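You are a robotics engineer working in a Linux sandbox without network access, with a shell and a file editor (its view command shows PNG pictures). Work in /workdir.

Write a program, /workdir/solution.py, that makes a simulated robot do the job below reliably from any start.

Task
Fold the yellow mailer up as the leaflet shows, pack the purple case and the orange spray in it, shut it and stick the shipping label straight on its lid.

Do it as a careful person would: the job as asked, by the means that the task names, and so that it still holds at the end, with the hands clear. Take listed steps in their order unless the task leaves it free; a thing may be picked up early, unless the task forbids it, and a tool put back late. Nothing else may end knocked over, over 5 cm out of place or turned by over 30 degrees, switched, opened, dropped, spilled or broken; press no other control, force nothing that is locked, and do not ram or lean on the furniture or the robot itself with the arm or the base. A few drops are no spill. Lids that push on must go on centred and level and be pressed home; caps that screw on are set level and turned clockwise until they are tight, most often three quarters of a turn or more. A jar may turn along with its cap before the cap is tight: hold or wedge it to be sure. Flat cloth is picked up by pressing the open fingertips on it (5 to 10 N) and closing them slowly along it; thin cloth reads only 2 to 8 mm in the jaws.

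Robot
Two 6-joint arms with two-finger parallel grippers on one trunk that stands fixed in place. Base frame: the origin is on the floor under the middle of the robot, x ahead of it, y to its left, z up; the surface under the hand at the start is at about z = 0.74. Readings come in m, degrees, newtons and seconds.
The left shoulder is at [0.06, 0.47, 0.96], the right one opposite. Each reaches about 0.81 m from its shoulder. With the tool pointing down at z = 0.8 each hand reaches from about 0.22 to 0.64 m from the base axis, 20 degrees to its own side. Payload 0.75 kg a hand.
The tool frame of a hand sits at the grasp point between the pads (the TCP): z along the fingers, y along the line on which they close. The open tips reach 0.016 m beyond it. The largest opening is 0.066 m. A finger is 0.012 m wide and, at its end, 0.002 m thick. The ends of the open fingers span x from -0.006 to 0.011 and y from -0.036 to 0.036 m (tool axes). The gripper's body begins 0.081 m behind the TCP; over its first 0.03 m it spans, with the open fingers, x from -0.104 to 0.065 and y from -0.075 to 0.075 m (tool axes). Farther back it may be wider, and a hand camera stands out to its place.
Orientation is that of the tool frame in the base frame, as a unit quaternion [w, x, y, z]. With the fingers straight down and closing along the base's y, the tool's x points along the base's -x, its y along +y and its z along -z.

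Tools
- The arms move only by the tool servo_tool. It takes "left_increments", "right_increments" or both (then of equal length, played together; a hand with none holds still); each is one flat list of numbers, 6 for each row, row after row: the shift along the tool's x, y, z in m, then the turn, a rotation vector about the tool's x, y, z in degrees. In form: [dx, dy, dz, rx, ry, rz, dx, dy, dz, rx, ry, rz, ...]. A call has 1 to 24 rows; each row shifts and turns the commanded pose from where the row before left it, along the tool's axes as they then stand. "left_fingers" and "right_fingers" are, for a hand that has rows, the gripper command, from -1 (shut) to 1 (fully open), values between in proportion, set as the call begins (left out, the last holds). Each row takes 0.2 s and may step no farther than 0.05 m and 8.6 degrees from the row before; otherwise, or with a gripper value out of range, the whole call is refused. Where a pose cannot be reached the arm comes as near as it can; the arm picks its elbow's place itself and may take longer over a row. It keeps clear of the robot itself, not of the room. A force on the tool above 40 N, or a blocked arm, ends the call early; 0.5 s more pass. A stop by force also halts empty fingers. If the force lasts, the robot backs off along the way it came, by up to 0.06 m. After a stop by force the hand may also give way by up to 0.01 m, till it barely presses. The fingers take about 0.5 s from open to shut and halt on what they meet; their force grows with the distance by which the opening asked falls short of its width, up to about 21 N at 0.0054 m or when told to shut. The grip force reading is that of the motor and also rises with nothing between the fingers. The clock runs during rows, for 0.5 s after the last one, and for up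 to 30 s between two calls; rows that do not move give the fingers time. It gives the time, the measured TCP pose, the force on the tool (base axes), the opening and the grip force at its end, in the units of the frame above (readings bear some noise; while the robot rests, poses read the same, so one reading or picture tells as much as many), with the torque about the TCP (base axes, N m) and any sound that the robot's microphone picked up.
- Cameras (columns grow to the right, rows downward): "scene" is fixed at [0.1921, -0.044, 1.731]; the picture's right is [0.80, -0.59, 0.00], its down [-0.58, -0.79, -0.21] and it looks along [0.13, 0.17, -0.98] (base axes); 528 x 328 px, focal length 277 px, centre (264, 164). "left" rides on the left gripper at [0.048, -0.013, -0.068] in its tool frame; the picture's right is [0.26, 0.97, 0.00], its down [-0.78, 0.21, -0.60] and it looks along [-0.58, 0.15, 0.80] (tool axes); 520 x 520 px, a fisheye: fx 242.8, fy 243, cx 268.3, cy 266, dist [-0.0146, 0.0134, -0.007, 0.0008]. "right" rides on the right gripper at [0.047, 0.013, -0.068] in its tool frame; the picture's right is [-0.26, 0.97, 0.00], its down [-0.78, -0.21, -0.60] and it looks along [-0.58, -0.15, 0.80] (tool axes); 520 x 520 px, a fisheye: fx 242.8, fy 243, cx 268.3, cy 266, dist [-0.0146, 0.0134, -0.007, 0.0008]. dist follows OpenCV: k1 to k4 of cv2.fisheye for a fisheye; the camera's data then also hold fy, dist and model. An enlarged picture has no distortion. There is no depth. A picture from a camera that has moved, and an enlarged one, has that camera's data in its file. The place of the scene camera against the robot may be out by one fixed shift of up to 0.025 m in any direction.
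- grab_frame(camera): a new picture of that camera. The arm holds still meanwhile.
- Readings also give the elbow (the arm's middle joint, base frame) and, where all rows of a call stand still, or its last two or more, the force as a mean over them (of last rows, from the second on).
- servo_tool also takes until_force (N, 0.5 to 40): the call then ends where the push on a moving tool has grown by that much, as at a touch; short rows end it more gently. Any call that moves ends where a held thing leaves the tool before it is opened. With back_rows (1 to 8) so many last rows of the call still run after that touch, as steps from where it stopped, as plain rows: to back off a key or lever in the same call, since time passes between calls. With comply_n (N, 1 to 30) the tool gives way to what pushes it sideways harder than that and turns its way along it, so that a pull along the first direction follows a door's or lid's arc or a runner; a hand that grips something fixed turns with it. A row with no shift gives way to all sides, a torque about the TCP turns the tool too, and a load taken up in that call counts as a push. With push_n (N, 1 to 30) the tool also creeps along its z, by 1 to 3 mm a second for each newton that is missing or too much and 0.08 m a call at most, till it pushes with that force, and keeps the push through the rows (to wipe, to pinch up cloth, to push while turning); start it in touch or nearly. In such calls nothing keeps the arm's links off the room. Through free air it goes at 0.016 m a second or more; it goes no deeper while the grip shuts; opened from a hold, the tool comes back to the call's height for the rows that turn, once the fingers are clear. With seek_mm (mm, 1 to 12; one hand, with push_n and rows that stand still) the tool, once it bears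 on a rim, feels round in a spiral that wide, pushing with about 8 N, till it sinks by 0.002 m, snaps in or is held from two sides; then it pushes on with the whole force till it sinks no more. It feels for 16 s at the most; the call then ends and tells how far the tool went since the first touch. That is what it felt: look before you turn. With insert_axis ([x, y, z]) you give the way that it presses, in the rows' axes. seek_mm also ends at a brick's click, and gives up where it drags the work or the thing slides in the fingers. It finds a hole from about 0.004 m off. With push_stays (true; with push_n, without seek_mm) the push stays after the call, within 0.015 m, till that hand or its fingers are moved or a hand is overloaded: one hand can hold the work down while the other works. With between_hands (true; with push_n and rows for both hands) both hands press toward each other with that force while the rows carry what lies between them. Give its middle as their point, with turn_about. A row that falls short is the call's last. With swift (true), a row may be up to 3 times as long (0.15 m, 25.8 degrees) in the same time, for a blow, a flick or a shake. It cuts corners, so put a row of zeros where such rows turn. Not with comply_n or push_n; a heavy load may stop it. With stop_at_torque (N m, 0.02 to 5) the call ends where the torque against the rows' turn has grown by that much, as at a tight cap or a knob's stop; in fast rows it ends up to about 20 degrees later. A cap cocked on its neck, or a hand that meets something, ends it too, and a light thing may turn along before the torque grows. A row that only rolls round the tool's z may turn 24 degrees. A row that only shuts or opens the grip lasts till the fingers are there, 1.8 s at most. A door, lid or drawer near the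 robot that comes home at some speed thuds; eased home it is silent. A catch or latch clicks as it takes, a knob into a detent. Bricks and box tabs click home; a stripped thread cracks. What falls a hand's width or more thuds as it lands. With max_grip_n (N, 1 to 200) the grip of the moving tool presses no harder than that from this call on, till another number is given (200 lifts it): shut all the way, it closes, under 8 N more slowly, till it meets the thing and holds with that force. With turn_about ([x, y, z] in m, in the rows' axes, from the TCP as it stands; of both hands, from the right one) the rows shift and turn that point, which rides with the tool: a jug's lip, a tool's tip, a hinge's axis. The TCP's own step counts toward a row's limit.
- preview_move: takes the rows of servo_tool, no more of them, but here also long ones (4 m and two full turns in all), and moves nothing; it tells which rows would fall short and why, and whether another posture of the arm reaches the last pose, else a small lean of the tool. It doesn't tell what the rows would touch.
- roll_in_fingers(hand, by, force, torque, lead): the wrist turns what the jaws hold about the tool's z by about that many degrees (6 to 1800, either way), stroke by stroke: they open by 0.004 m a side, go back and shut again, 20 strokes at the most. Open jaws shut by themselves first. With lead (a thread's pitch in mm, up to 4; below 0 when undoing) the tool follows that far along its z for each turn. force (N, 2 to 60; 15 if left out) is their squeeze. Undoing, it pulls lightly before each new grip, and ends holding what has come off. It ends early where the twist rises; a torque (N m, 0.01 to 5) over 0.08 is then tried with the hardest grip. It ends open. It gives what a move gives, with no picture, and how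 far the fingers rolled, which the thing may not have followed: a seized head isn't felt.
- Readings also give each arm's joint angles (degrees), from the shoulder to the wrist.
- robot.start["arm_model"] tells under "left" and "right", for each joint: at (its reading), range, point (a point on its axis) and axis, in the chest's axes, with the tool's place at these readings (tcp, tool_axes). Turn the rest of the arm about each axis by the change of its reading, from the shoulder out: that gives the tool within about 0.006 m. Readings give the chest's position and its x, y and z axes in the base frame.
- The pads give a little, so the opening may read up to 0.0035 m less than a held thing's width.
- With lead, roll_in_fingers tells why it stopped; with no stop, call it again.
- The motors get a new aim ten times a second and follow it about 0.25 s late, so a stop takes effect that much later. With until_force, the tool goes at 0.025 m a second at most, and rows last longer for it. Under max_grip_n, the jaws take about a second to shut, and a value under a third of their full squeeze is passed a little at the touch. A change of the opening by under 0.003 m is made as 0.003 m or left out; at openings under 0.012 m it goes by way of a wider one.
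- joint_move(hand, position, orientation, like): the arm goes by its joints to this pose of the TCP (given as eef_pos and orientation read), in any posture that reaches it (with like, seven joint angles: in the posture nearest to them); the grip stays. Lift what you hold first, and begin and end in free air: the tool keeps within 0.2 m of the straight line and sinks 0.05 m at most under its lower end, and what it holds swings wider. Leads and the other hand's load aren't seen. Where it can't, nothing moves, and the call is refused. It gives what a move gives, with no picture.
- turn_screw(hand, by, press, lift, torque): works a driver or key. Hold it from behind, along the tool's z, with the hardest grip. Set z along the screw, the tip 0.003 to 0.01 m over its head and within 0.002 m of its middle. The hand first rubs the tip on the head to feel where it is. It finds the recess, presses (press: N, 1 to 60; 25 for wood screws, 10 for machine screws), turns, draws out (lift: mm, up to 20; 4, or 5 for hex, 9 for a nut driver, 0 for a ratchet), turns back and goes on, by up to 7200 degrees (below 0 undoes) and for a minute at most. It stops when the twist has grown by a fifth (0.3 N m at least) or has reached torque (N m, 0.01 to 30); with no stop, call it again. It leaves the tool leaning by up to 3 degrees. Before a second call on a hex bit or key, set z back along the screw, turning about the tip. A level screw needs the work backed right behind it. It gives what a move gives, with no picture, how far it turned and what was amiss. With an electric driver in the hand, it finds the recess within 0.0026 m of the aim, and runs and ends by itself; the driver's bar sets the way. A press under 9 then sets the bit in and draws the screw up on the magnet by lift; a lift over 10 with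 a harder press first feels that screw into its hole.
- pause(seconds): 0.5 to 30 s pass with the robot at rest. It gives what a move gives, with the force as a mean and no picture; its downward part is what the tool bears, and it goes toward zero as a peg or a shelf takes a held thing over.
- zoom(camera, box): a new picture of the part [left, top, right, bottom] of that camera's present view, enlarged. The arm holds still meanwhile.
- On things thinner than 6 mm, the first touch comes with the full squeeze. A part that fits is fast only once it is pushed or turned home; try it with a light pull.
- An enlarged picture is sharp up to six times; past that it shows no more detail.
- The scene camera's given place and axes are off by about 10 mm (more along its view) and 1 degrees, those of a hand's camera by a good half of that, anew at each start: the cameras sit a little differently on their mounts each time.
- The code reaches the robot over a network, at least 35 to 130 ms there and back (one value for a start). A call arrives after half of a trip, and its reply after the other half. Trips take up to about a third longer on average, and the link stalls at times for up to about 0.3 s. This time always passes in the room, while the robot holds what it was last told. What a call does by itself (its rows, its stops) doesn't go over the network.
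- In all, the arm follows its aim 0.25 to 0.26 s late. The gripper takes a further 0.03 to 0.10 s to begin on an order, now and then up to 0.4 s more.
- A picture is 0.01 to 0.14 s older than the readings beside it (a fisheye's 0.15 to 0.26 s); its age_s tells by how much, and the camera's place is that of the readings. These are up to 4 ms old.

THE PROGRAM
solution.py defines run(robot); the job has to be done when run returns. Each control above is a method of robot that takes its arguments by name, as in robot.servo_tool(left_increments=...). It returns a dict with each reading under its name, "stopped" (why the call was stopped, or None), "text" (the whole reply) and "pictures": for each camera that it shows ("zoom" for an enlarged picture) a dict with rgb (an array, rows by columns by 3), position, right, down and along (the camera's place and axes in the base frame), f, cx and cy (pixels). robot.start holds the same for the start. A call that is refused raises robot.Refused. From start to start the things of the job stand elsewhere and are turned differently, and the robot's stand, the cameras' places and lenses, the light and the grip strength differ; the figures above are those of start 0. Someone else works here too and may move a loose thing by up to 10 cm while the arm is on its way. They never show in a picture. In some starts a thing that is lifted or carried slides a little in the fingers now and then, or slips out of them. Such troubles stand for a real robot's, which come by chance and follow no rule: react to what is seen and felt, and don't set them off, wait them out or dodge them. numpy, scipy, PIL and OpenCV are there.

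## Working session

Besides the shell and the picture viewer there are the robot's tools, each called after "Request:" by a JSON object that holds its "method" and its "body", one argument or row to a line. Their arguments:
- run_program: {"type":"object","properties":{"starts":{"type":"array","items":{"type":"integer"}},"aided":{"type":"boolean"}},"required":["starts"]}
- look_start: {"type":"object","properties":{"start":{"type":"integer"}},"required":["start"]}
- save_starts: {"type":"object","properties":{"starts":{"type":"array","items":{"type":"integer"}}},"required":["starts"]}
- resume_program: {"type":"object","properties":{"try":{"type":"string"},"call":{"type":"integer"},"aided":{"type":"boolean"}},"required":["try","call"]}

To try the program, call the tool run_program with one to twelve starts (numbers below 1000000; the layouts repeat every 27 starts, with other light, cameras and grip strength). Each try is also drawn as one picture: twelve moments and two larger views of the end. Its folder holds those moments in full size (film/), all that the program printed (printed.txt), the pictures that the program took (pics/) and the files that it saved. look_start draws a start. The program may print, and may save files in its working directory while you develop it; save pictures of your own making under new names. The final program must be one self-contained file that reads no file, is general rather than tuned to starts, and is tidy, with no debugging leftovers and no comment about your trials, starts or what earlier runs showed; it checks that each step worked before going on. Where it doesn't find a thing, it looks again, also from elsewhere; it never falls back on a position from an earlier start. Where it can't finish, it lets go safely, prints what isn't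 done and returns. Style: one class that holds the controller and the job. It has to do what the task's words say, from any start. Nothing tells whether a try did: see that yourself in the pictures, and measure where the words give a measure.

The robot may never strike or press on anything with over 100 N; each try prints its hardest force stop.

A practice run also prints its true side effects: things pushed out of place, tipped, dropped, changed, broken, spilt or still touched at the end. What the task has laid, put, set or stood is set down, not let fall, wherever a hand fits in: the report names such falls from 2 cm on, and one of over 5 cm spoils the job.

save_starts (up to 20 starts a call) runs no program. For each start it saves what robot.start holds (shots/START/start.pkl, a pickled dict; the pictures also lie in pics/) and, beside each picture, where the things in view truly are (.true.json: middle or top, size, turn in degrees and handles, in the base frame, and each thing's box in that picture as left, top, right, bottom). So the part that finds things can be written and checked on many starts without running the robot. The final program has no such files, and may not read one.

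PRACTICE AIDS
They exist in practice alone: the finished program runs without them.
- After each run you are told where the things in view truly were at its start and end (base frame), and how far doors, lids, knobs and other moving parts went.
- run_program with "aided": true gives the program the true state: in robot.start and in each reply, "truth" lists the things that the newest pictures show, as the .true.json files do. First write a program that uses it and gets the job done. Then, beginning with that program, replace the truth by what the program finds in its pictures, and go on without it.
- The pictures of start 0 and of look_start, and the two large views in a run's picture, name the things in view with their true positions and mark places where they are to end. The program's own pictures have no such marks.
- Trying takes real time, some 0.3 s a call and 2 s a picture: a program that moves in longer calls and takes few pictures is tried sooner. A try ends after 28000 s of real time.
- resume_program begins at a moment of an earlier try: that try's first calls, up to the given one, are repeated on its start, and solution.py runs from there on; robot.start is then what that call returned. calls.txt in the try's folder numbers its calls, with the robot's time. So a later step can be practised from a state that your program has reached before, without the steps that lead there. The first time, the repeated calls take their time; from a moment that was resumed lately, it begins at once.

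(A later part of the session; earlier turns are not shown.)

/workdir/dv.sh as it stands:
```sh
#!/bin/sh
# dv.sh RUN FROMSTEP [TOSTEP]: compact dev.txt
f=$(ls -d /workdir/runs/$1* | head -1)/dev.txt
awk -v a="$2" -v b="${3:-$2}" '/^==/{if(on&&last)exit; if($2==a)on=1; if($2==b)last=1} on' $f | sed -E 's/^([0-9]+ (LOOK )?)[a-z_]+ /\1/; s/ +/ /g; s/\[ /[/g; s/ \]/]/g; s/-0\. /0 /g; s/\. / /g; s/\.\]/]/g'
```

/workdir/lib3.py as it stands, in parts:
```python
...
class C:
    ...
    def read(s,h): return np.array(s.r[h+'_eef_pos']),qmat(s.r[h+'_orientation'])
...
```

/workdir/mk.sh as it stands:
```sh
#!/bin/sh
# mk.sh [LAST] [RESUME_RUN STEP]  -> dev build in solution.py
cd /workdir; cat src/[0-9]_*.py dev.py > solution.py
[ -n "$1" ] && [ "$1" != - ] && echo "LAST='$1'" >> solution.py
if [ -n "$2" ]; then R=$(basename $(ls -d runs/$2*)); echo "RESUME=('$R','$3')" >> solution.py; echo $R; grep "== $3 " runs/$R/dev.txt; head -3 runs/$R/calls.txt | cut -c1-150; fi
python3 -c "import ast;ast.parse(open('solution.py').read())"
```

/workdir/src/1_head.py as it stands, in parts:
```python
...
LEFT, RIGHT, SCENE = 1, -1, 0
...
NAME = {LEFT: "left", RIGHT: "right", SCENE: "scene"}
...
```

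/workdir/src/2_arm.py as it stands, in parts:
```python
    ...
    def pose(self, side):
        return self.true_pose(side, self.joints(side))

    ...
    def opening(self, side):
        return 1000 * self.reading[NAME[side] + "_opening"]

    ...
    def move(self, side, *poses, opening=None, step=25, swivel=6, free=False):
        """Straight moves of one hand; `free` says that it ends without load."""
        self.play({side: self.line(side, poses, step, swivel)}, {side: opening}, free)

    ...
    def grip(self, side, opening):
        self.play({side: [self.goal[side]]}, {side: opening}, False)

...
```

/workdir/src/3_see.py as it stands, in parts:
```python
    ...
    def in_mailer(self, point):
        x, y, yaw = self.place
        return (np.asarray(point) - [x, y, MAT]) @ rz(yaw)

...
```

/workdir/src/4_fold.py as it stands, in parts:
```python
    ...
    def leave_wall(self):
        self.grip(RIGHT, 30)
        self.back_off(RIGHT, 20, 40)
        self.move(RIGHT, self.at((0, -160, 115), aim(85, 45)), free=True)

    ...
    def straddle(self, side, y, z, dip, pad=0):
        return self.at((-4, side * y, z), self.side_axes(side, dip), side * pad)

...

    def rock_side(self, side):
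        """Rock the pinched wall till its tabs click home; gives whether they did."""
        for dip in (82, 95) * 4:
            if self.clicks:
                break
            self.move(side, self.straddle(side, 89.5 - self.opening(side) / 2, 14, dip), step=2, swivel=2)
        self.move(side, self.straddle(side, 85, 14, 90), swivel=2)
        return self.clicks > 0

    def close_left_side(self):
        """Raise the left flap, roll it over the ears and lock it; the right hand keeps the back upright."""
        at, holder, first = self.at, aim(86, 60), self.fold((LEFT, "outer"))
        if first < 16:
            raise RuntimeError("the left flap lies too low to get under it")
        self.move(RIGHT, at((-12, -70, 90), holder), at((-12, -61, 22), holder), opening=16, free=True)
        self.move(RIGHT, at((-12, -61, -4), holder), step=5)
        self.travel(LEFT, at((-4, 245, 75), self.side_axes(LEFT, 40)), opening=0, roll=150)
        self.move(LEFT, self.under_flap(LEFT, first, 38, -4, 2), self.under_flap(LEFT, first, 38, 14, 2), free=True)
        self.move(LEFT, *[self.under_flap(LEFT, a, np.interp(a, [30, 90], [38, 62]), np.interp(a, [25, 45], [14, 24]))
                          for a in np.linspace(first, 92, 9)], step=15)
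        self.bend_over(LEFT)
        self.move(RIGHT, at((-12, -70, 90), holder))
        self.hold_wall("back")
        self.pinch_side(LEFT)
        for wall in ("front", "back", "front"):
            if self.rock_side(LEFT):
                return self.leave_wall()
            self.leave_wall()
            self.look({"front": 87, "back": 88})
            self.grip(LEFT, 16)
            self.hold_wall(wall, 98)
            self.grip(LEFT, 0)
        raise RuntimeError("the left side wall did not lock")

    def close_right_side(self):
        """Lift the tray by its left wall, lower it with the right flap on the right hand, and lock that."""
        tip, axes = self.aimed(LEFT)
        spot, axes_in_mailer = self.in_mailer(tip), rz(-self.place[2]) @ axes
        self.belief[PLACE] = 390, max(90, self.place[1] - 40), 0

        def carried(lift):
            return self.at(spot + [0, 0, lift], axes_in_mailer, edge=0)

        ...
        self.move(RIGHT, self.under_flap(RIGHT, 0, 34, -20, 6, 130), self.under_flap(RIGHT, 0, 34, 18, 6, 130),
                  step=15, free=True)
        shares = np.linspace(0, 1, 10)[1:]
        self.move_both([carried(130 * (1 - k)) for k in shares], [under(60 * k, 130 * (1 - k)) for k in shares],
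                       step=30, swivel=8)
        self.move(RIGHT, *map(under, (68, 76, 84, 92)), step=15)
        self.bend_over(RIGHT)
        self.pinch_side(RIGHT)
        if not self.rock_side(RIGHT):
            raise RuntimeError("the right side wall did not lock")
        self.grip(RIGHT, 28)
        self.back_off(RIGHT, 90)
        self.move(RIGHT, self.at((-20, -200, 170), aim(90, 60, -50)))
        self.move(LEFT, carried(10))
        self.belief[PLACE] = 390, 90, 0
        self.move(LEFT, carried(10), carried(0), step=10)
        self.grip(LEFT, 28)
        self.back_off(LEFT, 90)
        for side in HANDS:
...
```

View /workdir/runs/073_start0/film.png

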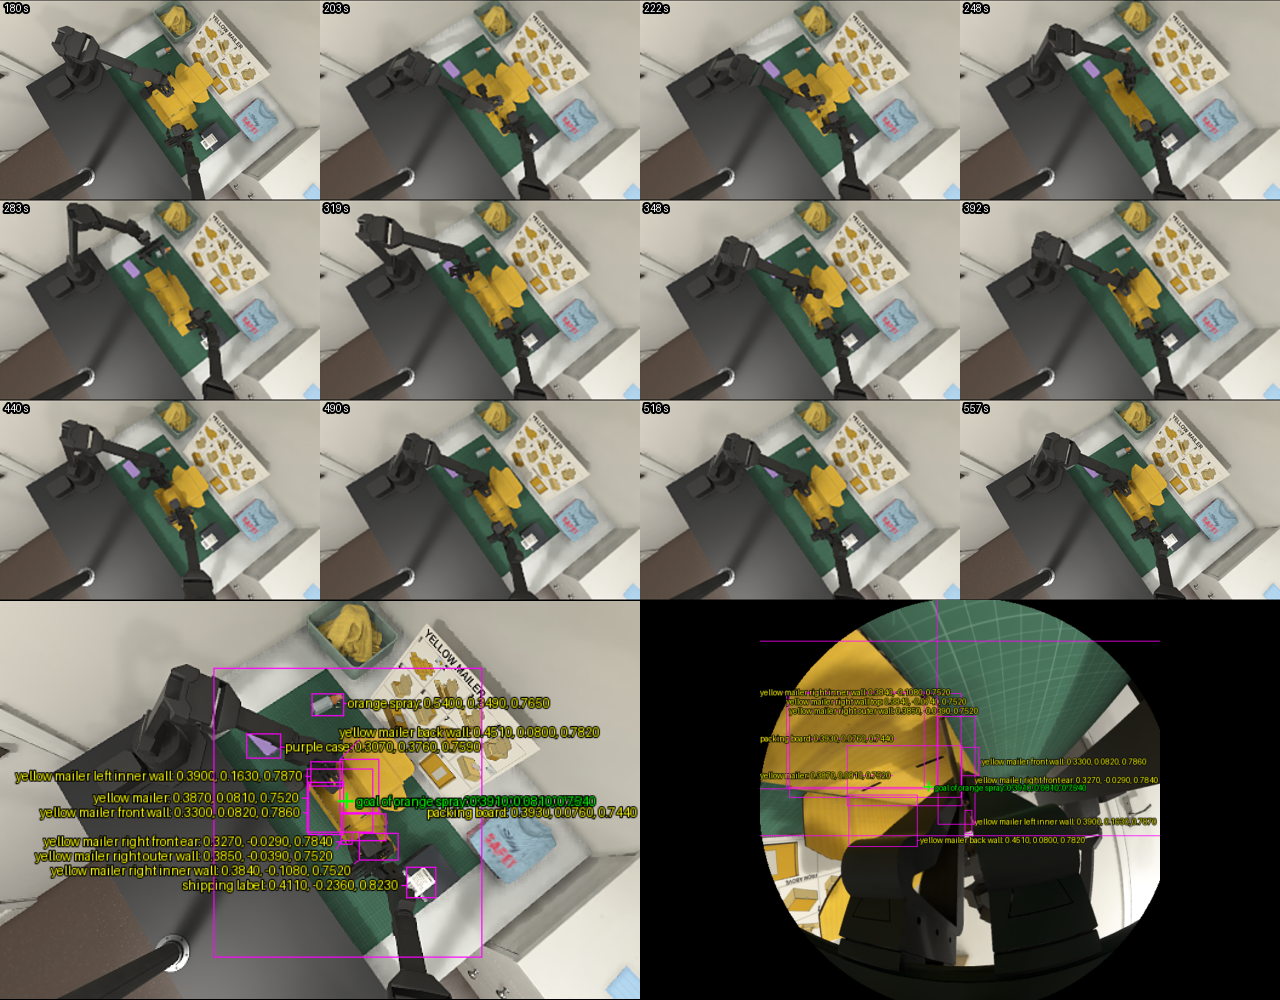

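```bash
cd /workdir && grep -n "rock" e_proto.py runs/052*/solution.py runs/054*/solution.py | cut -c1-330 | head -20; grep -n -A22 "def roll_over\|def lock" runs/054*/solution.py | cut -c1-260 | head -70; tail -25 runs/054*/printed.txt | cut -c1-250
```

```text
e_proto.py:153:        c.go(**{h:[P(89.5-op/2,14,95 if k%2 else 82)]},step=.002,ang=2,A={n+'t':90,n+'i':90}); c.show('rock',h[0])
runs/052_start0/solution.py:369:        c.go(left=[at((X,90-op/2,15),R(p))],step=.002,ang=2,A=dict(Lt=90,Li=90)); c.show('rock','l')
runs/054_start0/solution.py:376:        c.go(**{h:[P(89.5-op/2,14,95 if k%2 else 82)]},step=.002,ang=2,A={n+'t':90,n+'i':90}); c.show('rock',h[0])
366:def lock(c,s,X,R):
367-    h='left' if s>0 else 'right'; n='L' if s>0 else 'R'; f=h[0]+'f'; stay={h:[(None,None)]}
368-    P=lambda y,z,p,o=0: c.at((X,s*y,z),R(p),s*o)
369-    c.go(**{h:[P(92,z,p,-24) for z,p in((52,72),(44,76),(36,80),(28,84))]},step=.004,A={n+'t':90,n+'i':40}); c.show('down',h[0])
370-    for to,y,z,p in((33,73,23,87),(21,79,18,91),(0,82,14,92)):
371-        c.go(**{h:[P(y,z,p)]},step=.004); c.go(**stay,**{f:to})
372-        if to: c.go(**stay,**{f:to+3})
373-        c.show('close',h[0])
374-    for k in range(8):
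375-        op=c.r[h+'_opening']*1e3 if not c.dry else 10
376-        c.go(**{h:[P(89.5-op/2,14,95 if k%2 else 82)]},step=.002,ang=2,A={n+'t':90,n+'i':90}); c.show('rock',h[0])
377-        if 'click' in c.r['text'] or c.dry and k and c.n>len(c.old): break
378-    c.go(**{h:[P(85,14,90)]},ang=2); c.show('locked')
379-def rears(c):
380-    at=c.at; c.anchor(); s=-1; h='right'; p,R=c.now('left'); p0,R0_=c.want('left')
381-    c.go(right=[(None,None)],rf=30); p,R=c.want('right')
382-    c.go(left=[(p0-[0,0,.011],None)],right=[(p-R[:,2]*.05,None)],step=.008); c.show('H'); c.anchor()
383-    for f in(1,-1):
384-        k='R'+('fe' if f<0 else 'be'); E=[(-30,40,-15,50)]+EAR[1:] if f>0 else [(-30,40,5,52),(-15,42,0,52),(12,43,-5,52)]+EAR[3:]; W=[earway(c,s,f,*e) for e in E]; W0=earway(c,s,f,-32,60,E[0][2],55,w=60)
385-        c.go(right=[at((0,-170,100),aim(90,52,10)),W0,W[0]],step=.02,free='right',rf=0); c.touch(h,W,k,-40)
386-        c.go(right=W[1:5],step=.008,A={k:80}); c.show(k,'r')
387-        c.go(right=W[5:],step=.008,A={k:135}); c.show(k,'r'); c.wait(8)
388-        c.go(right=[earway(c,s,f,34,0,15),earway(c,s,f,34,25,5),earway(c,s,f,40,60,0,w=60)],step=.012,A={k:82}); c.show(k,'r')
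145 lift l err[ 0.5  2.4 -3.5] F[ 0  1 -8] op8.3 r err[-1.4  1.8 -0.5] F[ 9  5 -3] op0.0 M [85 15] 0.0 1 Lbe=89.5 Rbe=84.8? lid=-26.7 B=89.9 Lo=89.7 Lt=80.5 Li=99.8 F=88.2 Rfe=85.4? Lfe=89.5
146 under l err[ 0.4  2.  -1.6] F[ 0 -1 -6] op8.3 r err[-1.8  1.3  0.3] F[-7 -6  3] op0.0 M [85 15] 0.0 1 Lbe=89.5 Rbe=84.8? lid=-26.7? B=89.9 Lo=89.7 Lt=80.5 Li=99.8 F=88.2 Rfe=85.4? Lfe=89.5
147 level l err[1.8 1.7 0.8] F[ 2  1 11] op8.3 r err[ 3.2 -2.2  1.8] F[-7 -9  4] op0.0 M [86 14] 0.0 0 Lbe=89.6 Rbe=84.8? lid=-26.7? B=89.9 Ro=49.9 Rt=9.6 Lo=90.0 Lt=80.6 Li=99.8 F=88.2 Rfe=85.4? Lfe=89.6 Ri=8.8
148 up r err[ 3.4 -1.5  1.2] F[ -8 -13   0] op0.0 M [86 14] 0.0 0 Lbe=89.6 Rbe=84.8? lid=-26.7? B=90.0 Ro=87.2 Rt=6.8 Lo=90.1 Lt=80.6 Li=99.8 F=88.2 Rfe=89.3 Lfe=89.6 Ri=6.0
149 bend r err[ 5.2 -2.   1.9] F[ -9 -16   2] op0.0 M [86 14] 0.0 0 Lbe=89.6 Rbe=90.0 lid=-26.7? B=90.0 Ro=90.4 Rt=22.4 Lo=90.0 Lt=80.6 Li=99.8 F=88.3 Rfe=90.0 Lfe=89.6 Ri=13.0
153 bend r err[5.9 0.9 7.3] F[ -8 -13   5] op48.5 M [86 14] 0.0 0 Lbe=89.6 Rbe=90.0 lid=-26.7? B=90.0 Ro=90.4 Rt=64.4 Lo=89.9 Lt=80.7 Li=99.7 F=88.3 Rfe=90.0 Lfe=89.6 Ri=13.1
154 down r err[5.3 2.  6.1] F[ -9 -16   5] op47.9 M [86 14] 0.0 0 Lbe=89.6 Rbe=89.9 lid=-26.7? B=90.0 Ro=90.3 Rt=99.6 Lo=89.9 Lt=80.7 Li=99.7 F=88.3 Rfe=89.9 Lfe=89.6 Ri=23.3
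156 STOP l err[2.9 2.1 1.1] F[-5  2  0] op8.3 r err[5.  0.4 4.5] F[-5 -7  0] op33.0 M [88 15] 0.0 0 Lbe=89.6 Rbe=89.8 lid=-26.7? B=90.0 Ro=90.2 Rt=98.8 Lo=90.0 Lt=80.7 Li=99.7 F=88.3 Rfe=89.8 Lfe=89.6 Ri=48.6
STOP stopped in row 1 (right hand): the held thing left the tool; the commanded pose is now the measured one
158 close r err[4.8 0.8 4.9] F[-5 -7  0] op36.0 M [87 14] 0.0 0 Lbe=89.6 Rbe=89.6 lid=-26.7? B=90.0 Ro=89.9 Rt=98.5 Lo=89.9 Lt=80.7 Li=99.7 F=88.3 Rfe=89.6 Lfe=89.6 Ri=45.5
161 close r err[3.9 1.2 4.7] F[3 6 6] op23.8 M [87 14] 0.0 0 Lbe=89.5 Rbe=89.5 lid=-26.7? B=90.0 Ro=89.1 Rt=98.2 Lo=89.8 Lt=80.7 Li=99.6 F=88.3 Rfe=89.5 Lfe=89.5 Ri=62.7
163 close r err[4.  3.9 8.6] F[ -7 -11   5] op22.1 M [87 14] 0.0 0 Lbe=89.5 Rbe=89.5 lid=-26.7? B=90.0 Ro=89.1 Rt=95.6 Lo=89.8 Lt=80.7 Li=99.6 F=88.3 Rfe=89.5 Lfe=89.5 Ri=66.3
164 rock r err[ 5.9 -2.8  9.3] F[5 8 2] op12.5 M [88 15] 1.0 0 Lbe=89.6 Rbe=89.5 lid=-26.7? B=90.0 Ro=89.5 Rt=71.1 Lo=90.0 Lt=80.7 Li=99.6 F=88.3 Rfe=89.5 Lfe=89.6 Ri=103.3
165 rock r err[ 6.6 -0.3  8.5] F[-10 -19   5] op8.9 M [88 15] 1.0 0 Lbe=89.6 Rbe=89.8 lid=-26.7? B=90.0 Ro=90.3 Rt=71.9 Lo=90.0 Lt=80.7 Li=99.6 F=88.3 Rfe=89.9 Lfe=89.6 Ri=108.2
166 rock r err[3.8 1.2 7.6] F[11 19 -3] op10.6 M [86 14] 1.0 0 Lbe=89.6 Rbe=89.6 lid=-26.7? B=90.0 Ro=89.8 Rt=71.1 Lo=89.8 Lt=80.7 Li=99.6 F=88.3 Rfe=89.6 Lfe=89.6 Ri=108.4
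167 rock r err[ 4.1 -1.3  6.7] F[-12 -22   6] op8.9 M [86 13] 1.0 0 Lbe=89.5 Rbe=90.0 lid=-26.7? B=90.0 Ro=90.4 Rt=79.6 Lo=89.8 Lt=80.8 Li=99.6 F=88.3 Rfe=90.0 Lfe=89.5 Ri=100.7 heard: click, click
168 locked l err[-0.2  0.6  0.8] F[1 1 4] op8.3 r err[ 4.1 -0.4  6.4] F[ 9 18 -2] op8.6 M [86 13] 1.0 0 Lbe=89.5 Rbe=89.5 lid=-26.7? B=90.0 Ro=89.7 Rt=79.6 Lo=89.8 Lt=80.8 Li=99.6 F=88.9 Rfe=89.5 Lfe=89.5 Ri=100.7
```

```bash
cd /workdir && python3 - <<'E'
import re
p='src/4_fold.py'; s=open(p).read()
a=s.index('    def rock_side'); b=s.index('    def close_left_side')
s=s[:a]+'''    def rock_side(self, side):
        """Rock the pinched wall while bearing down on it, till its tabs click home."""
        def height():
            return self.in_mailer(self.pose(side)[0])[2]

        for _ in range(3):
            for dip in (80, 96) * 4:
                if self.clicks or height() < 7:
                    break
                self.move(side, self.straddle(side, 89.5 - self.opening(side) / 2, height() - 9, dip), step=3, swivel=2)
            self.move(side, self.straddle(side, 85, height() - 1, 90), swivel=2)
            if self.clicks:
                return
            self.grip(side, 16)
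            self.move(side, self.straddle(side, 82, 24, 90), step=5)
            self.grip(side, 0)
        raise RuntimeError(f"the {NAME[side]} side wall did not lock")

'''+s[b:]
a=s.index('        for wall in ("front", "back", "front"):'); b=s.index('    def close_right_side')
s=s[:a]+'''        self.rock_side(LEFT)
        self.leave_wall()

'''+s[b:]
s=s.replace('''        if not self.rock_side(RIGHT):
            raise RuntimeError("the right side wall did not lock")
''','''        self.rock_side(RIGHT)
''')
open(p,'w').write(s)
p='dev.py'; s=open(p).read()
s=s.replace('''op{s.opening(h):.0f}\'''','''op{s.opening(h):.1f}\'''')
open(p,'w').write(s)
E
sh mk.sh close_right_side 073 close_left_side; cat src/5_pack.py
```

```text
073_start0
== close_left_side from call 197
1 1.2 s servo_tool
2 2.4 s pause
3 2.5 s grab_frame
    # ------------------------------------------------------------------ packing

    def blob(self, mask, grid, least):
        """Positions of the largest patch of a plan view's mask, if it has so many square millimetres."""
        mask = cv2.morphologyEx(mask.astype(np.uint8), cv2.MORPH_OPEN, np.ones((5, 5), np.uint8))
        count, labels, stats, _ = cv2.connectedComponentsWithStats(mask)
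        if count < 2 or stats[1:, cv2.CC_STAT_AREA].max() < least:
            return None
        return grid[labels == 1 + stats[1:, cv2.CC_STAT_AREA].argmax()][:, :2]

    @staticmethod
    def rectangle(patch):
        """Middle, direction of the long side, length and width of a patch."""
        middle, size, angle = cv2.minAreaRect(patch.astype(np.float32))
        return np.array(middle), wrap(angle + 90 * (size[0] < size[1]), 180), max(size), min(size)

    def find_case(self, view, near, reach, base):
        grid, pixels = self.plan_view(view, near, base + 13, reach)
        hue, saturation, value = (self.sample(channel, pixels) for channel in view["hsv"])
        patch = self.blob((hue > 245) & (hue < 315) & (saturation > .15) & (value > 60), grid, 4000)
        if patch is not None:
            middle, direction, length, width = self.rectangle(patch)
            if 100 < length < 135 and 48 < width < 80:
                return middle, direction

    def find_spray(self, view, near, reach, base):
        """The spray's middle and the direction of its cap: the grey body lies next to the orange."""
        grid, pixels = self.plan_view(view, near, base + 17, reach)
        hue, saturation, value = (self.sample(channel, pixels) for channel in view["hsv"])
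        cap = self.blob((hue > 8) & (hue < 33) & (saturation > .3) & (value > 110), grid, 300)
        if cap is None or len(cap) > 1800:
            return None
        directions, pose = np.arange(0, 360, 3), self.camera_pose(view)

        def colours(across):
            strip = np.array([(-behind, across, 0) for behind in range(28, 76, 4)])
            spots = np.array([strip @ rz(d).T for d in directions]) + [*cap.mean(0), base + 17]
            return np.stack([self.sample(view["rgb"][..., k].astype(float), self.project(view, pose, spots), 1)
                             for k in range(3)], -1)

        score = 0
        for across in (-1, 1):
            body, beside = colours(10 * across), colours(27 * across)
            grey = (np.ptp(body, axis=-1) < .25 * body.max(-1)) & (body.max(-1) > 80)
            score += np.sqrt((grey * np.minimum(np.linalg.norm(body - beside, axis=-1), 60)).mean(1))
        score = sum(np.roll(score, k) for k in range(-3, 4))
        direction = directions[score.argmax()]
        return cap.mean(0) - 32 * np.array([cos(direction), sin(direction)]), direction

    def find_item(self, finder):
        """Look for an item from above the left of the mat, then from elsewhere."""
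        for camera, spot, heading in ((LEFT, (40, 260, 190), 0), (SCENE, None, 0), (LEFT, (120, 330, 190), -20),
                                      (LEFT, (-60, 330, 190), 0), (LEFT, (-20, 110, 220), -90), (LEFT, (-20, -40, 220), -70)):
            near = self.at(spot or (60, 200, 0), LEVEL)[0]
            if camera == LEFT:
                self.travel(LEFT, self.at(spot, aim(heading, 85)), opening=66)
            view = self.photograph(camera, near + [[x, y, 0] for x in (-250, 250) for y in (-280, 280)])
            found = finder(view, near, 280, MAT)
            if found:
                return found
        raise RuntimeError("an item is nowhere to be seen")

    def above(self, middle, direction, height):
        """Left fingers straight down at a point, closing across a direction."""
        reach = bearing(middle[1] - 470, middle[0] - 60)
        axes = upright(reach + wrap(direction - reach, 180))
        return np.array([*middle, MAT + height]) - 3.5 * axes[:, 0], axes

    def pick(self, finder, width, depth):
        """Take an item, looking again from close above it; gives whether it is in the fingers."""
        middle, direction = self.find_item(finder)
        self.travel(LEFT, self.above(middle, direction, 150), opening=66)
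        for _ in range(4):
            self.move(LEFT, self.above(middle, direction, 75), free=True)
            found = finder(self.photograph(LEFT), middle, 170, MAT)
            if not found:
                return False
            settled = np.linalg.norm(found[0] - middle) < 8 and abs(wrap(found[1] - direction, 180)) < 10
            middle, direction = found
            if settled:
                break
            self.travel(LEFT, self.above(middle, direction, 110))
        self.move(LEFT, self.above(middle, direction, depth + 32), free=True)
        self.move(LEFT, self.above(middle, direction, depth), step=10, free=True)
        self.grip(LEFT, 0)
        self.grip(LEFT, 0)
        if abs(self.opening(LEFT) - width) > 5:
            self.grip(LEFT, 66)
        self.move(LEFT, self.above(middle, direction, 130), step=20, free=True)
        return abs(self.opening(LEFT) - width) < 5

    def pack(self, finder, width, depth, base):
        """Set an item down in the middle of the mailer, on what lies `base` high there."""
        def over(height, y=0):
            return self.at((-2, y, height), upright(-90))

        for _ in range(4):
            if not self.pick(finder, width, depth):
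                continue
            self.travel(LEFT, over(150, 190))
            self.move(LEFT, over(120), over(base + depth + 12), step=20, free=True)
            if abs(self.opening(LEFT) - width) < 5:
                self.move(LEFT, over(base + depth - 1), step=4)
            self.grip(LEFT, min(66, width + 14))
            self.move(LEFT, over(130), step=15, free=True)
            self.grip(LEFT, 66)
            found = finder(self.photograph(LEFT), self.place, 110, MAT + base)
            if found and (abs(self.in_mailer([*found[0], MAT])[:2]) < (35, 40)).all():
                return
        raise RuntimeError("an item did not get into the mailer")

    def pack_case(self):
        self.pack(self.find_case, 55, 6, 3)

    def pack_spray(self):
        self.pack(self.find_spray, 34, 11, 25)

    # ------------------------------------------------------------------ the lid

    def hold(self, side, dip):
        """Press two fingertips on the top of a side wall."""
        def spot(y, z):
            return self.at((-22, side * y, z), aim(-side * 90, dip), edge=7)

        self.travel(side, spot(150, 140), opening=56)
        self.move(side, spot(85, 80), free=True)
        self.move(side, spot(85, 66), spot(91, 47), step=4)

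    def unhold(self, side):
        axes = rz(-self.place[2]) @ self.aimed(side)[1]
        self.move(side, *[self.at((-22, side * y, z), axes, edge=7) for y, z in ((86, 70), (95, 90), (190, 150))])

    @staticmethod
    def on_lid(angle, up, inward, y):
        """A point so far along the lid and inward of it, the lid being raised by an angle in all."""
        return np.array([59 + up * cos(angle) - inward * sin(angle), y, 64.5 + up * sin(angle) + inward * cos(angle)])

    def lid_angle(self):
        return self.fold("back") + self.fold("lid")

    def fold_tuck(self):
        """Bend the tuck flap half way: its spring will keep the lid shut."""
        self.park(LEFT)
        self.look({"lid": self.fold("lid"), "tuck": 0})
        self.hold(RIGHT, 55)
        lid = self.lid_angle()

        def pinch(angle, y=53):
            return self.at(self.on_lid(lid, 115 + 42 * cos(angle), 42 * sin(angle), y), ry(-lid - angle) @ aim(-90, 0, 90))

        self.travel(LEFT, pinch(0, 170), opening=44)
        self.move(LEFT, pinch(0), free=True)
        self.grip(LEFT, 0)
        self.move(LEFT, *map(pinch, np.linspace(10, 112, 11)))
        self.move(LEFT, *map(pinch, np.linspace(102, 58, 5)))
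        self.grip(LEFT, 40)
        self.move(LEFT, pinch(58, 170))
        self.park(LEFT)
        self.look({"lid": lid - 90, "tuck": 53})

    def fold_wing(self, side):
        """Twist a wing in the slot of the jaws, then squeeze it against the lid to set its crease."""
        wing = (side, "wing")

        def slot(angle, out=6):
            dip = np.interp(angle, [0, 30, 60, 85, 105], [30, 40, 42, 30, 14])
            point = self.on_lid(lid, 62 + (out - 6) * np.tan(np.radians(dip)), out * sin(angle), side * (77 + out * cos(angle)))
            return self.at(point, ry(90 - lid) @ rz(side * angle) @ aim(-side * 90, dip))

        def fork(inward, y):
            return self.at(self.on_lid(lid, 68, inward, side * y), ry(90 - lid) @ aim(-side * 90, np.interp(y, [60, 110], [20, 30])))

        lid = self.lid_angle()
        self.travel(side, slot(0, 80), opening=40)
        self.move(side, slot(0), free=True)
        self.grip(side, 6)
        self.move(side, *map(slot, np.linspace(10, 105, 11)))
        self.wait(6)
        self.move(side, *map(slot, np.linspace(96, 60, 5)))
        self.grip(side, 24)
        self.move(side, slot(60, 70))
        self.travel(side, fork(50, 150), opening=44)
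        self.look({"lid": lid - 90, wing: 56})
        lid = self.lid_angle()
        self.move(side, fork(10, 145), fork(10, 108), free=True)
        self.move(side, fork(12, 92), fork(14, 78), fork(14, 64), step=5)
        self.grip(side, 36)
        self.move(side, fork(14, 23), step=6)
        self.grip(side, 22)
        self.wait(8)
        self.grip(side, 66)
        self.move(side, fork(30, 23), step=5)
        self.move(side, fork(30, 110), fork(30, 170))
        self.park(side)
        self.unhold(-side)
        self.look({"lid": lid - 90, wing: 95, "tuck": self.fold("tuck")})

    def fold_left_wing(self):
        self.fold_wing(LEFT)

    def fold_right_wing(self):
        self.hold(LEFT, 45)
        self.fold_wing(RIGHT)

    def shut_lid(self):
        """Close the lid with one fingertip while the other bends the tuck flap in behind the front wall."""
        first, tuck, opening = self.lid_angle(), self.fold("tuck"), 46

        def fork(lid, bend, y=-42):
            """The pose, and where on the lid the upper fingertip is."""
            dip = np.interp(lid, [70, 140], [3, 40])
            fingers = ry(np.interp(lid, [70, 140], [70, -3])) @ [0, cos(dip), -sin(dip)]
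            down, up, gaps = np.interp(bend, [55, 100], [25, 29]), 90, np.full(2, 1.5)
            normals = np.array([[sin(a), 0, -cos(a)] for a in (lid, lid + bend)])
            for _ in range(20):
                upper = self.on_lid(lid, up, -gaps[0], 0)
                lower = self.on_lid(lid, 115 + down * cos(bend) + gaps[1] * sin(bend), down * sin(bend) - gaps[1] * cos(bend), 0)
                span = upper - lower
                span[1] = -(span @ fingers) / fingers[1]
                up -= opening - np.linalg.norm(span)
                axes = along(fingers, -span)
                gaps = 1.5 + 5 * abs(normals @ axes[:, 0])
            return self.at((upper + lower) / 2 + [0, y, 0], axes), up, y + span[1] / 2

        def swing(lids, bends):
            self.move(RIGHT, *[fork(lid, bend)[0] for lid, bend in zip(lids, bends)], step=12, free=True)

        _, up, y = fork(162, 112)

        def top(lid, width, rise=0):
            return self.at(self.on_lid(lid, up, -1.5, y) + [0, 0, rise], aim(90, 45), -width / 2, 8.5)

        self.hold(LEFT, 35)
        self.travel(RIGHT, fork(first - 14, tuck, -130)[0], opening=opening)
        swing([first - 14], [tuck])
        lids = np.linspace(first - 8, 100, 7)
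        swing(lids, np.interp(lids, [first, 100], [tuck, 88]))
        lids = np.linspace(105, 135, 7)
        swing(lids, np.interp(lids, [100, 130], [88, 118]))
        swing([139, 143, 147, 151], [118] * 4)
        self.move(RIGHT, fork(154, 118)[0], fork(158, 116)[0], fork(162, 112)[0], step=12)
        self.unhold(LEFT)
        self.move(RIGHT, top(164, opening), step=6)
        self.move(RIGHT, top(165, 64), opening=64, step=6)
        self.move(RIGHT, top(170, 64), top(175, 64), top(180, 64), top(180, 64, -6), step=5)
        self.wait(3)
        self.move(RIGHT, top(180, 64, 100), step=12)
        self.park(RIGHT)
        self.look({"lid": 90, "tuck": 90})
        if self.lid_angle() < 175:
            raise RuntimeError("the lid is not shut")

    # ------------------------------------------------------------------ the label

    def find_label(self, view, near, reach, height):
        """Middle and direction of a white patch of the label's size with no white around it."""
        grid, pixels = self.plan_view(view, near, height, reach)
        _, saturation, value = (self.sample(channel, pixels, 1) for channel in view["hsv"])
        white = cv2.morphologyEx(((saturation < .2) & (value > 125)).astype(np.uint8), cv2.MORPH_CLOSE, np.ones((7, 7), np.uint8))
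        white = cv2.morphologyEx(white, cv2.MORPH_OPEN, np.ones((3, 3), np.uint8))
        count, labels = cv2.connectedComponents(white)
        for number in range(1, count):
            patch = grid[labels == number][:, :2]
            if len(patch) > 2300:
                middle, direction, length, width = self.rectangle(patch)
                if 70 < length < 92 and 42 < width < 60:
                    return middle, direction

    def stick_label(self):
        """Peel the label by its free end, lay it on the bare half of the lid and press it on."""
        at, tacker = self.at, aim(-90, 60)
        for spot in ((0, -280, 190), (-40, -360, 200), (60, -200, 200)):
            pose = at(spot, aim(20, 80))
            self.travel(RIGHT, pose, opening=66)
            found = self.find_label(self.photograph(RIGHT), pose[0], 200, FEEDER)
            if found:
                break
        else:
            raise RuntimeError("the label was not found")
        middle, direction = found

        def jaws(dip):
            return along(aim(72, dip)[:, 2], [0, 0, 1])

        def corner(x, z, dip=12, short=0):
            axes = rz(direction) @ jaws(dip)
            return [*middle, FEEDER] + rz(direction) @ [x - 30, -8, z] - axes @ [3.5, 0, short], axes

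        def laid(z, short=0):
            return at([-30, -28, 66 + z] - short * jaws(20)[:, 2], jaws(20))

        self.travel(RIGHT, corner(0, 70, 25, 30), opening=30)
        self.move(RIGHT, corner(0, 0, 12, 45), free=True)
        self.move(RIGHT, corner(0, 0), step=12, free=True)
        self.grip(RIGHT, 0)
        self.move(RIGHT, corner(3, 12), corner(10, 35), corner(20, 70), step=5)
        self.travel(LEFT, at((10, 110, 170), tacker), opening=30)
        self.move(RIGHT, laid(75), laid(30), free=True)
        self.move(RIGHT, laid(8), step=4, free=True)
        self.move(LEFT, at((15, 10, 110), tacker), at((15, -12, 76), tacker, edge=8), free=True)
        self.move(LEFT, at((15, -12, 58), tacker, edge=8), step=4)
        self.grip(RIGHT, 10)
        self.move(RIGHT, laid(10, 40), step=4)
        self.move(RIGHT, laid(45, 90), laid(90, 130))
        self.move(LEFT, at((15, -12, 80), tacker, edge=8))
        presser = upright(-90, 0, -10)
        for x, y in ((22, -3), (22, -20), (22, -37), (-22, -37), (-22, -20), (-22, -3)):
            self.move(LEFT, at((x, y, 76), presser), opening=22)
            self.move(LEFT, at((x, y, 58), presser), at((x, y, 58), presser), at((x, y, 76), presser), step=6)
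        self.move(LEFT, at((-10, 60, 150), presser), opening=66, free=True)
        found = self.find_label(self.photograph(LEFT), self.place, 90, MAT + 65)
        self.park(LEFT)
        if not found or abs(wrap(found[1] - self.place[2], 180)) > 6:
            raise RuntimeError("the label is not straight on the lid")

    # ------------------------------------------------------------------ the job

    def steps(self):
        return [self.calibrate, self.slide_out, self.crease_front, self.crease_back, self.square_up,
                self.raise_front, self.raise_back, self.lean_lid, self.fold_left_ears, self.crease_left_side,
                self.close_left_side, self.fold_right_ears, self.close_right_side, self.pack_case, self.pack_spray,
                self.fold_tuck, self.fold_left_wing, self.fold_right_wing, self.shut_lid, self.stick_label]

    def work(self):
        steps = self.steps()
        for number, step in enumerate(steps):
            try:
                step()
            except (RuntimeError, self.robot.Refused) as trouble:
                print(f"Stopped: {trouble}. Not done:", ", ".join(s.__name__.replace("_", " ") for s in steps[number:]))
                return
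        print("The mailer is folded, packed, shut and labelled.")


def run(robot):
    MailerJob(robot).work()
```

```bash
cd /workdir && sh mk.sh - 073 close_left_side >/dev/null; sed -n 195,199p runs/073_start0/calls.txt
```

```text
195 425.5 s zoom
196 425.7 s grab_frame
197 425.9 s grab_frame
198 428.3 s servo_tool
199 430.2 s servo_tool
```

Request:
{"method": "resume_program", "body": {
  "try": "073_start0",
  "call": 197,
  "aided": true
}}

```text
start 0: the program ran to its end; ended at 547 s after 61 calls; force stops 1, the hardest at 40 N; side effects: order box right side is still touched; order box right roll is still touched; order box right inner is still touched; order box left side is still touched; order box left inner is still touched; picture: runs/074_start0/film.png
truly, at the start (base frame, m): yellow mailer middle [0.3, 0.076, 0.749], turned -90.0 degrees; purple case middle [0.306, 0.376, 0.759], turned -174.0 degrees; yellow mailer inside top [0.304, 0.076, 0.751], turned -90.0 degrees; orange spray middle [0.539, 0.348, 0.765], turned -96.0 degrees; shipping label middle [0.41, -0.236, 0.823], turned -90.0 degrees; yellow mailer right back ear middle [0.389, -0.035, 0.749], turned to 0.0 degrees (shut 90.0, open 0.0); yellow mailer right outer wall middle [0.3, -0.044, 0.749], turned to 0.0 degrees (shut 90.0, open 0.0); yellow mailer right wall top middle [0.3, -0.079, 0.749], turned to -0.0 degrees (shut 90.0, open 0.0); yellow mailer right inner wall middle [0.3, -0.113, 0.749], turned to -0.0 degrees (shut 90.0, open 0.0); yellow mailer back wall middle [0.391, 0.076, 0.749], turned to -0.0 degrees (shut 90.0, open 0.0); packing board middle [0.392, 0.076, 0.744], turned -90.0 degrees; yellow mailer right lid wing middle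 [0.48, -0.024, 0.749], turned to 0.0 degrees (shut 90.0, open 0.0); yellow mailer right front ear middle [0.211, -0.035, 0.749], turned to -0.0 degrees (shut 90.0, open 0.0); yellow mailer lid middle [0.479, 0.076, 0.749], turned to 0.0 degrees (shut 90.0, open 0.0); yellow mailer front wall middle [0.21, 0.076, 0.749], turned to 0.0 degrees (shut 90.0, open 0.0); label feeder middle [0.453, -0.236, 0.785], turned -90.0 degrees
truly, at the end (base frame, m): yellow mailer middle [0.391, 0.088, 0.749], turned -91.0 degrees; purple case middle [0.307, 0.376, 0.759], turned -174.0 degrees; yellow mailer inside top [0.395, 0.088, 0.751], turned -91.0 degrees; orange spray middle [0.54, 0.348, 0.765], turned -96.0 degrees; shipping label middle [0.411, -0.236, 0.823], turned -90.0 degrees; yellow mailer left outer wall middle [0.392, 0.176, 0.781], turned to 90.0 degrees (shut 90.0, open 0.0); yellow mailer left inner wall middle [0.392, 0.17, 0.783], turned to 100.5 degrees (shut 90.0, open 0.0); yellow mailer right inner wall middle [0.39, 0.038, 0.817], turned to 11.2 degrees (shut 90.0, open 0.0); yellow mailer right wall top middle [0.389, 0.004, 0.813], turned to 73.6 degrees (shut 90.0, open 0.0); yellow mailer left wall top middle [0.392, 0.173, 0.813], turned to 79.9 degrees (shut 90.0, open 0.0); yellow mailer left back ear middle [0.424, 0.172, 0.779], turned to 89.6 degrees (shut 90.0, open 0.0); yellow mailer right outer wall middle [0.389, 0.0, 0.781], turned to 90.5 degrees (shut 90.0, open 0.0); yellow mailer right front ear middle [0.355, 0.005, 0.78], turned to 93.7 degrees (shut 90.0, open 0.0); yellow mailer right back ear middle [0.422, 0.004, 0.779], turned to 93.9 degrees (shut 90.0, open 0.0); yellow mailer front wall middle [0.331, 0.089, 0.781],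 turned to 88.2 degrees (shut 90.0, open 0.0); packing board middle [0.393, 0.076, 0.744], turned -90.0 degrees
truly, parts that move: yellow mailer right back ear turns from 90 (shut) to 0 (open) degrees: 0 at the start, -24.3 to 146.5 on the way, 93.9 at the end; yellow mailer right outer wall turns from 90 (shut) to 0 (open) degrees: 0 at the start, -0.1 to 90.5 on the way, 90.5 at the end; yellow mailer right wall top turns from 90 (shut) to 0 (open) degrees: -0 at the start, -0 to 73.6 on the way, 73.6 at the end; yellow mailer right inner wall turns from 90 (shut) to 0 (open) degrees: -0 at the start, -0 to 13.1 on the way, 11.2 at the end; yellow mailer back wall turns from 90 (shut) to 0 (open) degrees: -0 at the start, -0 to 146.5 on the way, 90.5 at the end; yellow mailer right lid wing turns from 90 (shut) to 0 (open) degrees: 0 at the start, -1.5 to 0 on the way, -1.5 at the end; yellow mailer right front ear turns from 90 (shut) to 0 (open) degrees: -0 at the start, -61.5 to 143.4 on the way, 93.7 at the end; yellow mailer lid turns from 90 (shut) to 0 (open) degrees: 0 at the start, -53 to 5 on the way, -28.8 at the end
Stopped: stopped in row 11 (right hand): the force on the tool passed its limit at 40 N (the readings are from after the stop); the commanded pose is now the measured one. Not done: close right side, pack case, pack spray, fold tuck, fold left wing, fold right wing, shut lid, stick label
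```

```bash
cd /workdir && sh dv.sh 074 close_left_side close_right_side | cut -c1-200 | sed -E 's/ M\[[^]]*\]//g' | awk 'NR>15'
```

```text
212 l[-7 68 33] e[1 0 2] F[-7 8 4] op48.2 Li=29 Lt=99
213 l[-7 72 24] e[0 -1 1] F[-8 8 4] op48.2 tilt1 Li=41
214 l[-7 73 24] e[1 0 1] F[-5 6 4] op33.3 tilt1 Li=49
215 l[-7 73 24] e[1 0 1] F[-5 4 3] op36.6 tilt1 Li=48
216 l[-8 78 20] e[0 -1 2] F[-8 8 2] op36.6 tilt1 Li=55 Rbe=2
217 l[-8 78 19] e[0 -1 1] F[-8 8 4] op25.1 tilt1 Li=62
218 l[-8 78 19] e[0 -1 1] F[-8 9 5] op25.7 tilt1
219 l[-7 78 19] e[0 -4 5] F[-9 7 8] op25.7 tilt1
220 l[-7 79 19] e[0 -3 5] F[-4 5 8] op24.8 tilt1 Li=64 Lt=97
221 l[-4 81 19] e[4 4 9] F[4 0 9] op12.5 tilt1 Li=106 Lt=70
222 l[-4 84 17] e[4 0 7] F[-8 9 10] op9.2 tilt1 Li=110
223 l[-4 83 16] e[3 -2 8] F[10 -10 3] op10.2 tilt3
224 HEARD heard: click, click
224 l[-4 84 14] e[4 0 7] F[-10 12 11] op10.2 tilt3 Li=101 Lt=80
225 l[-7 85 14] e[1 0 1] F[10 -9 -4] op8.6 tilt3
226 r[57 -109 47] e[0 1 8] F[-2 -1 -2] op30.0
227 r[54 -128 92] e[-2 -3 -1]f F[-1 1 -6] op30.0 B=91
228 r[2 -160 117] e[1 -2 -1]f F[10 6 -5] op30.0
== fold_right_ears from call 228
229 l[-6 85 13] e[2 0 11] F[-5 4 24] op8.6
232 LOOK 0.84 0.5s [385.6 77.8 -2.3] err [0.7 0.9 0.3] F=89/88 B=91/91 Lt=90/79 Li=90/101 Rfe=-10 Rbe=3
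233 r[88 -118 19] e[-2 3 1]f F[-13 -9 4] op0.0
235 r[35 -53 18] e[2 1 1] F[-8 -10 5] op0.0 Rbe=145
237 r[19 -147 58] e[0 0 1] F[9 8 -7] op0.0 Rbe=87
238 r[1 -167 102] e[0 0 0]f F[9 8 -5] op0.0
239 r[-88 -123 17] e[1 -2 0]f F[-6 -8 6] op0.0
240 r[-26 -53 17] e[2 -1 0] F[-10 -12 4] op0.0 Rfe=142
242 r[-16 -146 57] e[0 2 0] F[10 9 -5] op0.0 Rfe=85
243 r[0 -166 102] e[0 1 0]f F[-2 1 -8] op0.0
244 l[-9 87 13] e[0 3 0] F[2 -3 -5] op8.3
247 LOOK 0.90 0.3s [383.7 80.1 -2.2] err [-0.2 0.1 -0.5] Lt=90/80 Li=90/100 Rfe=84 Rbe=81
== close_right_side from call 247
248 r[-6 -287 191] e[0 2 -1]f F[11 5 -3] op0.0
249 l[-9 83 141] e[-2 0 -2]f F[-1 0 -7] op8.3
250 r[-10 -218 106] e[-2 0 1]f F[-8 -5 4] op0.0
251 l[-4 86 13] e[2 3 0] F[2 0 4] op8.6 r[-5 -151 92] e[2 -1 2] F[-7 -11 5] op0.0 Ri=9 Rt=10 Ro=50
252 r[-6 -83 109] e[2 0 2] F[-8 -12 1] op0.0 Ri=6 Rt=7 Ro=88 Rfe=89
253 r[-4 -63 100] e[3 -1 2] F[-9 -16 1] op0.0 Ri=13 Rt=23 Ro=90 Rbe=90
254 r[-5 -68 99] e[2 2 5] F[9 14 -2] op15.8 Ri=11 Rt=26
255 r[-4 -77 96] e[2 1 4] F[10 13 -2] op32.0
256 r[-3 -82 94] e[2 3 6] F[8 13 -1] op47.9
257 r[-1 -64 71] e[4 2 11] F[-8 -15 8] op48.5 Ri=13 Rt=60
258 STOP stopped in row 11 (right hand): the force on the tool passed its limit at 40 N (the readings are from after the stop); the commanded pose is now the measured one
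TROUBLE 258 stopped in row 11 (right hand): the force on the tool passed its limit at 40 N (the readings are from after the stop); the commanded pose is now the measured one
```

```bash
cd /workdir && ls runs/074_start0/film | tail -3; cat tools.py | head -20; cat dry2.py | head -70
```

```text
09_465s.png
10_496s.png
11_547s.png
from PIL import Image
import sys,glob
def montage(files,out,cols=3,scale=1.0):
    ims=[Image.open(f).convert('RGB') for f in files]
    w=int(max(i.width for i in ims)*scale); h=int(max(i.height for i in ims)*scale)
    rows=(len(ims)+cols-1)//cols
    W=Image.new('RGB',(w*cols,h*rows))
    for k,i in enumerate(ims):
        W.paste(i.resize((int(i.width*scale),int(i.height*scale)),Image.LANCZOS),((k%cols)*w,(k//cols)*h))
    W.save(out)
if __name__=='__main__':
    montage(sys.argv[4:],sys.argv[1],int(sys.argv[2]),float(sys.argv[3]))
"dry run of the job over layouts with a perfect robot: reach, joint ranges, clearances to the room. dry2.py [starts] [-v stage]"
import sys,glob,json,pickle,numpy as np,geo
exec(''.join(open(f).read() for f in sorted(glob.glob('/workdir/src/[0-9]_*.py'))))
exec(''.join(open('/workdir/dev.py').readlines()[4:8]))
PAN={'fold_left_ears':('lid','tuck','Lw','Rw','F','B'),'lean_lid':('Rw',)}
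class Dry(MailerJob):
    def __init__(s,n,check=True):
        M=None
        if isinstance(n,str): M=np.array(eval(n))*1e-3; n=0
        st=pickle.load(open(f'/workdir/shots/{n}/start.pkl','rb')); s.T={t['name']:t for f in glob.glob(f'/workdir/shots/{n}/pics/*.true.json') for t in json.load(open(f))['things']}
        super().__init__(type('R',(),dict(start=st,Refused=KeyError))); s.M0=np.array(s.T['yellow mailer']['centre'][:2])
        if M is not None:
            for t in s.T.values():
                if 'centre' in t: t['centre']=np.array(t['centre'])+[*(M-s.M0),0]
            s.M0=M
        s.stage=''; s.room=geo.room(s.M0); s.op={1:66,-1:66}; s.rep={}; s.check=check; s.ends=[]; s.overview=None
        s.items={k:s.T[k] for k in('purple case','orange spray')}; s.k=0
    def make_view(s,camera,picture): return dict(camera=camera)
    def photograph(s,camera,points=None): return dict(camera=camera)
    def refine(s,a,b,c): return a,b,1
    def update(s,loose,still=False):
        if still: s.belief[:3]=[*s.M0*1e3,0]
        return True
    def find_mat_end(s,v): return s.M0[0]*1e3+317
    def find_case(s,v,near,reach,base): t=s.T['purple case']; return (s.place[:2],90) if base>MAT else (np.array(t['centre'][:2])*1e3,t['yaw']+90)
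    def find_spray(s,v,near,reach,base): t=s.T['orange spray']; return (s.place[:2],90) if base>MAT else (np.array(t['centre'][:2])*1e3,t['yaw']+90)
    def find_label(s,v,near,reach,h): return (s.M0*1e3+[110,-312],0) if h==FEEDER else (s.place[:2],0)
    def joints(s,side): return np.clip(s.goal[side],LOWEST,HIGHEST) if hasattr(s,'goal') else super().joints(side)
    def opening(s,side): return {'pack_case':55,'pack_spray':34}.get(s.stage,10)
    def joints_for(s,side,tip,axes,roll=0.):
        q=super().joints_for(side,tip,axes,roll); a=np.linalg.norm(turn_of(s.true_pose(side,q)[1].T@axes))
        if a>.1 and -a<s.rep.get((s.stage,NAME[side][0]+'.lean'),(0,))[0]: s.rep[s.stage,NAME[side][0]+'.lean']=(-a,s.k+1)
        return q
    def wait(s,t): pass
    def holds_card(s,side): return True
    def lead(s,side,q): return 0*q
    def learn_trail(s,*a): pass
    def note(s,k,v):
        if v<s.rep.get((s.stage,k),(1e9,))[0]: s.rep[s.stage,k]=(v,s.k)
    def send(s,queue,openings):
        s.op.update(openings); s.clicks=1; s.k+=1
        for i,cmd in enumerate(queue):
            for h,q in cmd.items():
                n=NAME[h][0]; d=abs(q-s.command[h]).max(); w=s.links(h,q); r=606-np.linalg.norm(w[2]-w[0])
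                if d>20: s.note(n+'.jump',-d)
                for j,m in((3,175-abs(q[3])),(4,q[4]-8),(4,124-q[4])):
                    if m<8: s.note(f'{n}.q{j+1}',m)
            s.command.update(cmd)
            if s.check and(i%2==0 or i==len(queue)-1):
                H={}
                for h in HANDS: p,R=s.true_pose(h,s.command[h]); H[NAME[h]]=geo.hand(NAME[h],p*1e-3,R,s.op[h]*1e-3,s.command[h])
                T={}
                if s.stage in PAN:
                    A={SHORT[k]:s.fold(k) for k in CREASES}; T={k:v for k,v in geo.frames(s.place[:2]*1e-3,s.place[2],A).items() if k in PAN[s.stage]}
                for (h,part,ob),v in geo.clear(H,T,s.room,.008,s.items).items():
                    if not(part[0]=='f' and ob in('board','table','label') or ob in('board','feeder') and v>-.004 and h=='r' and part in('cam','body','wrist') and s.stage in('raise_front','raise_back','lean_lid','fold_left_ears','crease_left_side')): s.note(f"{h}.{part.rstrip('+-')}/{ob.rstrip('01234567+-')}",v*1e3)
        for h in queue[-1]:
            if abs(s.goal[h][5])>175: s.note(NAME[h][0]+'.clamp',170-abs(s.goal[h][5]))
            s.ends.append((s.stage,h,s.command[h]))
        if s.stage==VERB: print(s.k,{NAME[h][0]:np.round(s.goal[h]).astype(int).tolist() for h in queue[-1]})
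    def pick(s,f,w,d): s.items.pop('purple case' if w>50 else 'orange spray',0); return super().pick(f,w,d)
    def work(s):
        for f in s.steps():
            s.stage=f.__name__; s.k=0
            try: f()
            except RuntimeError as e: s.rep[s.stage,'FAIL '+str(e)]=(0,s.k+1); break
            if s.stage==LAST: break
VERB=sys.argv[sys.argv.index('-v')+1] if '-v' in sys.argv else ''
LAST=sys.argv[sys.argv.index('-l')+1] if '-l' in sys.argv else ''
if __name__=='__main__':
```

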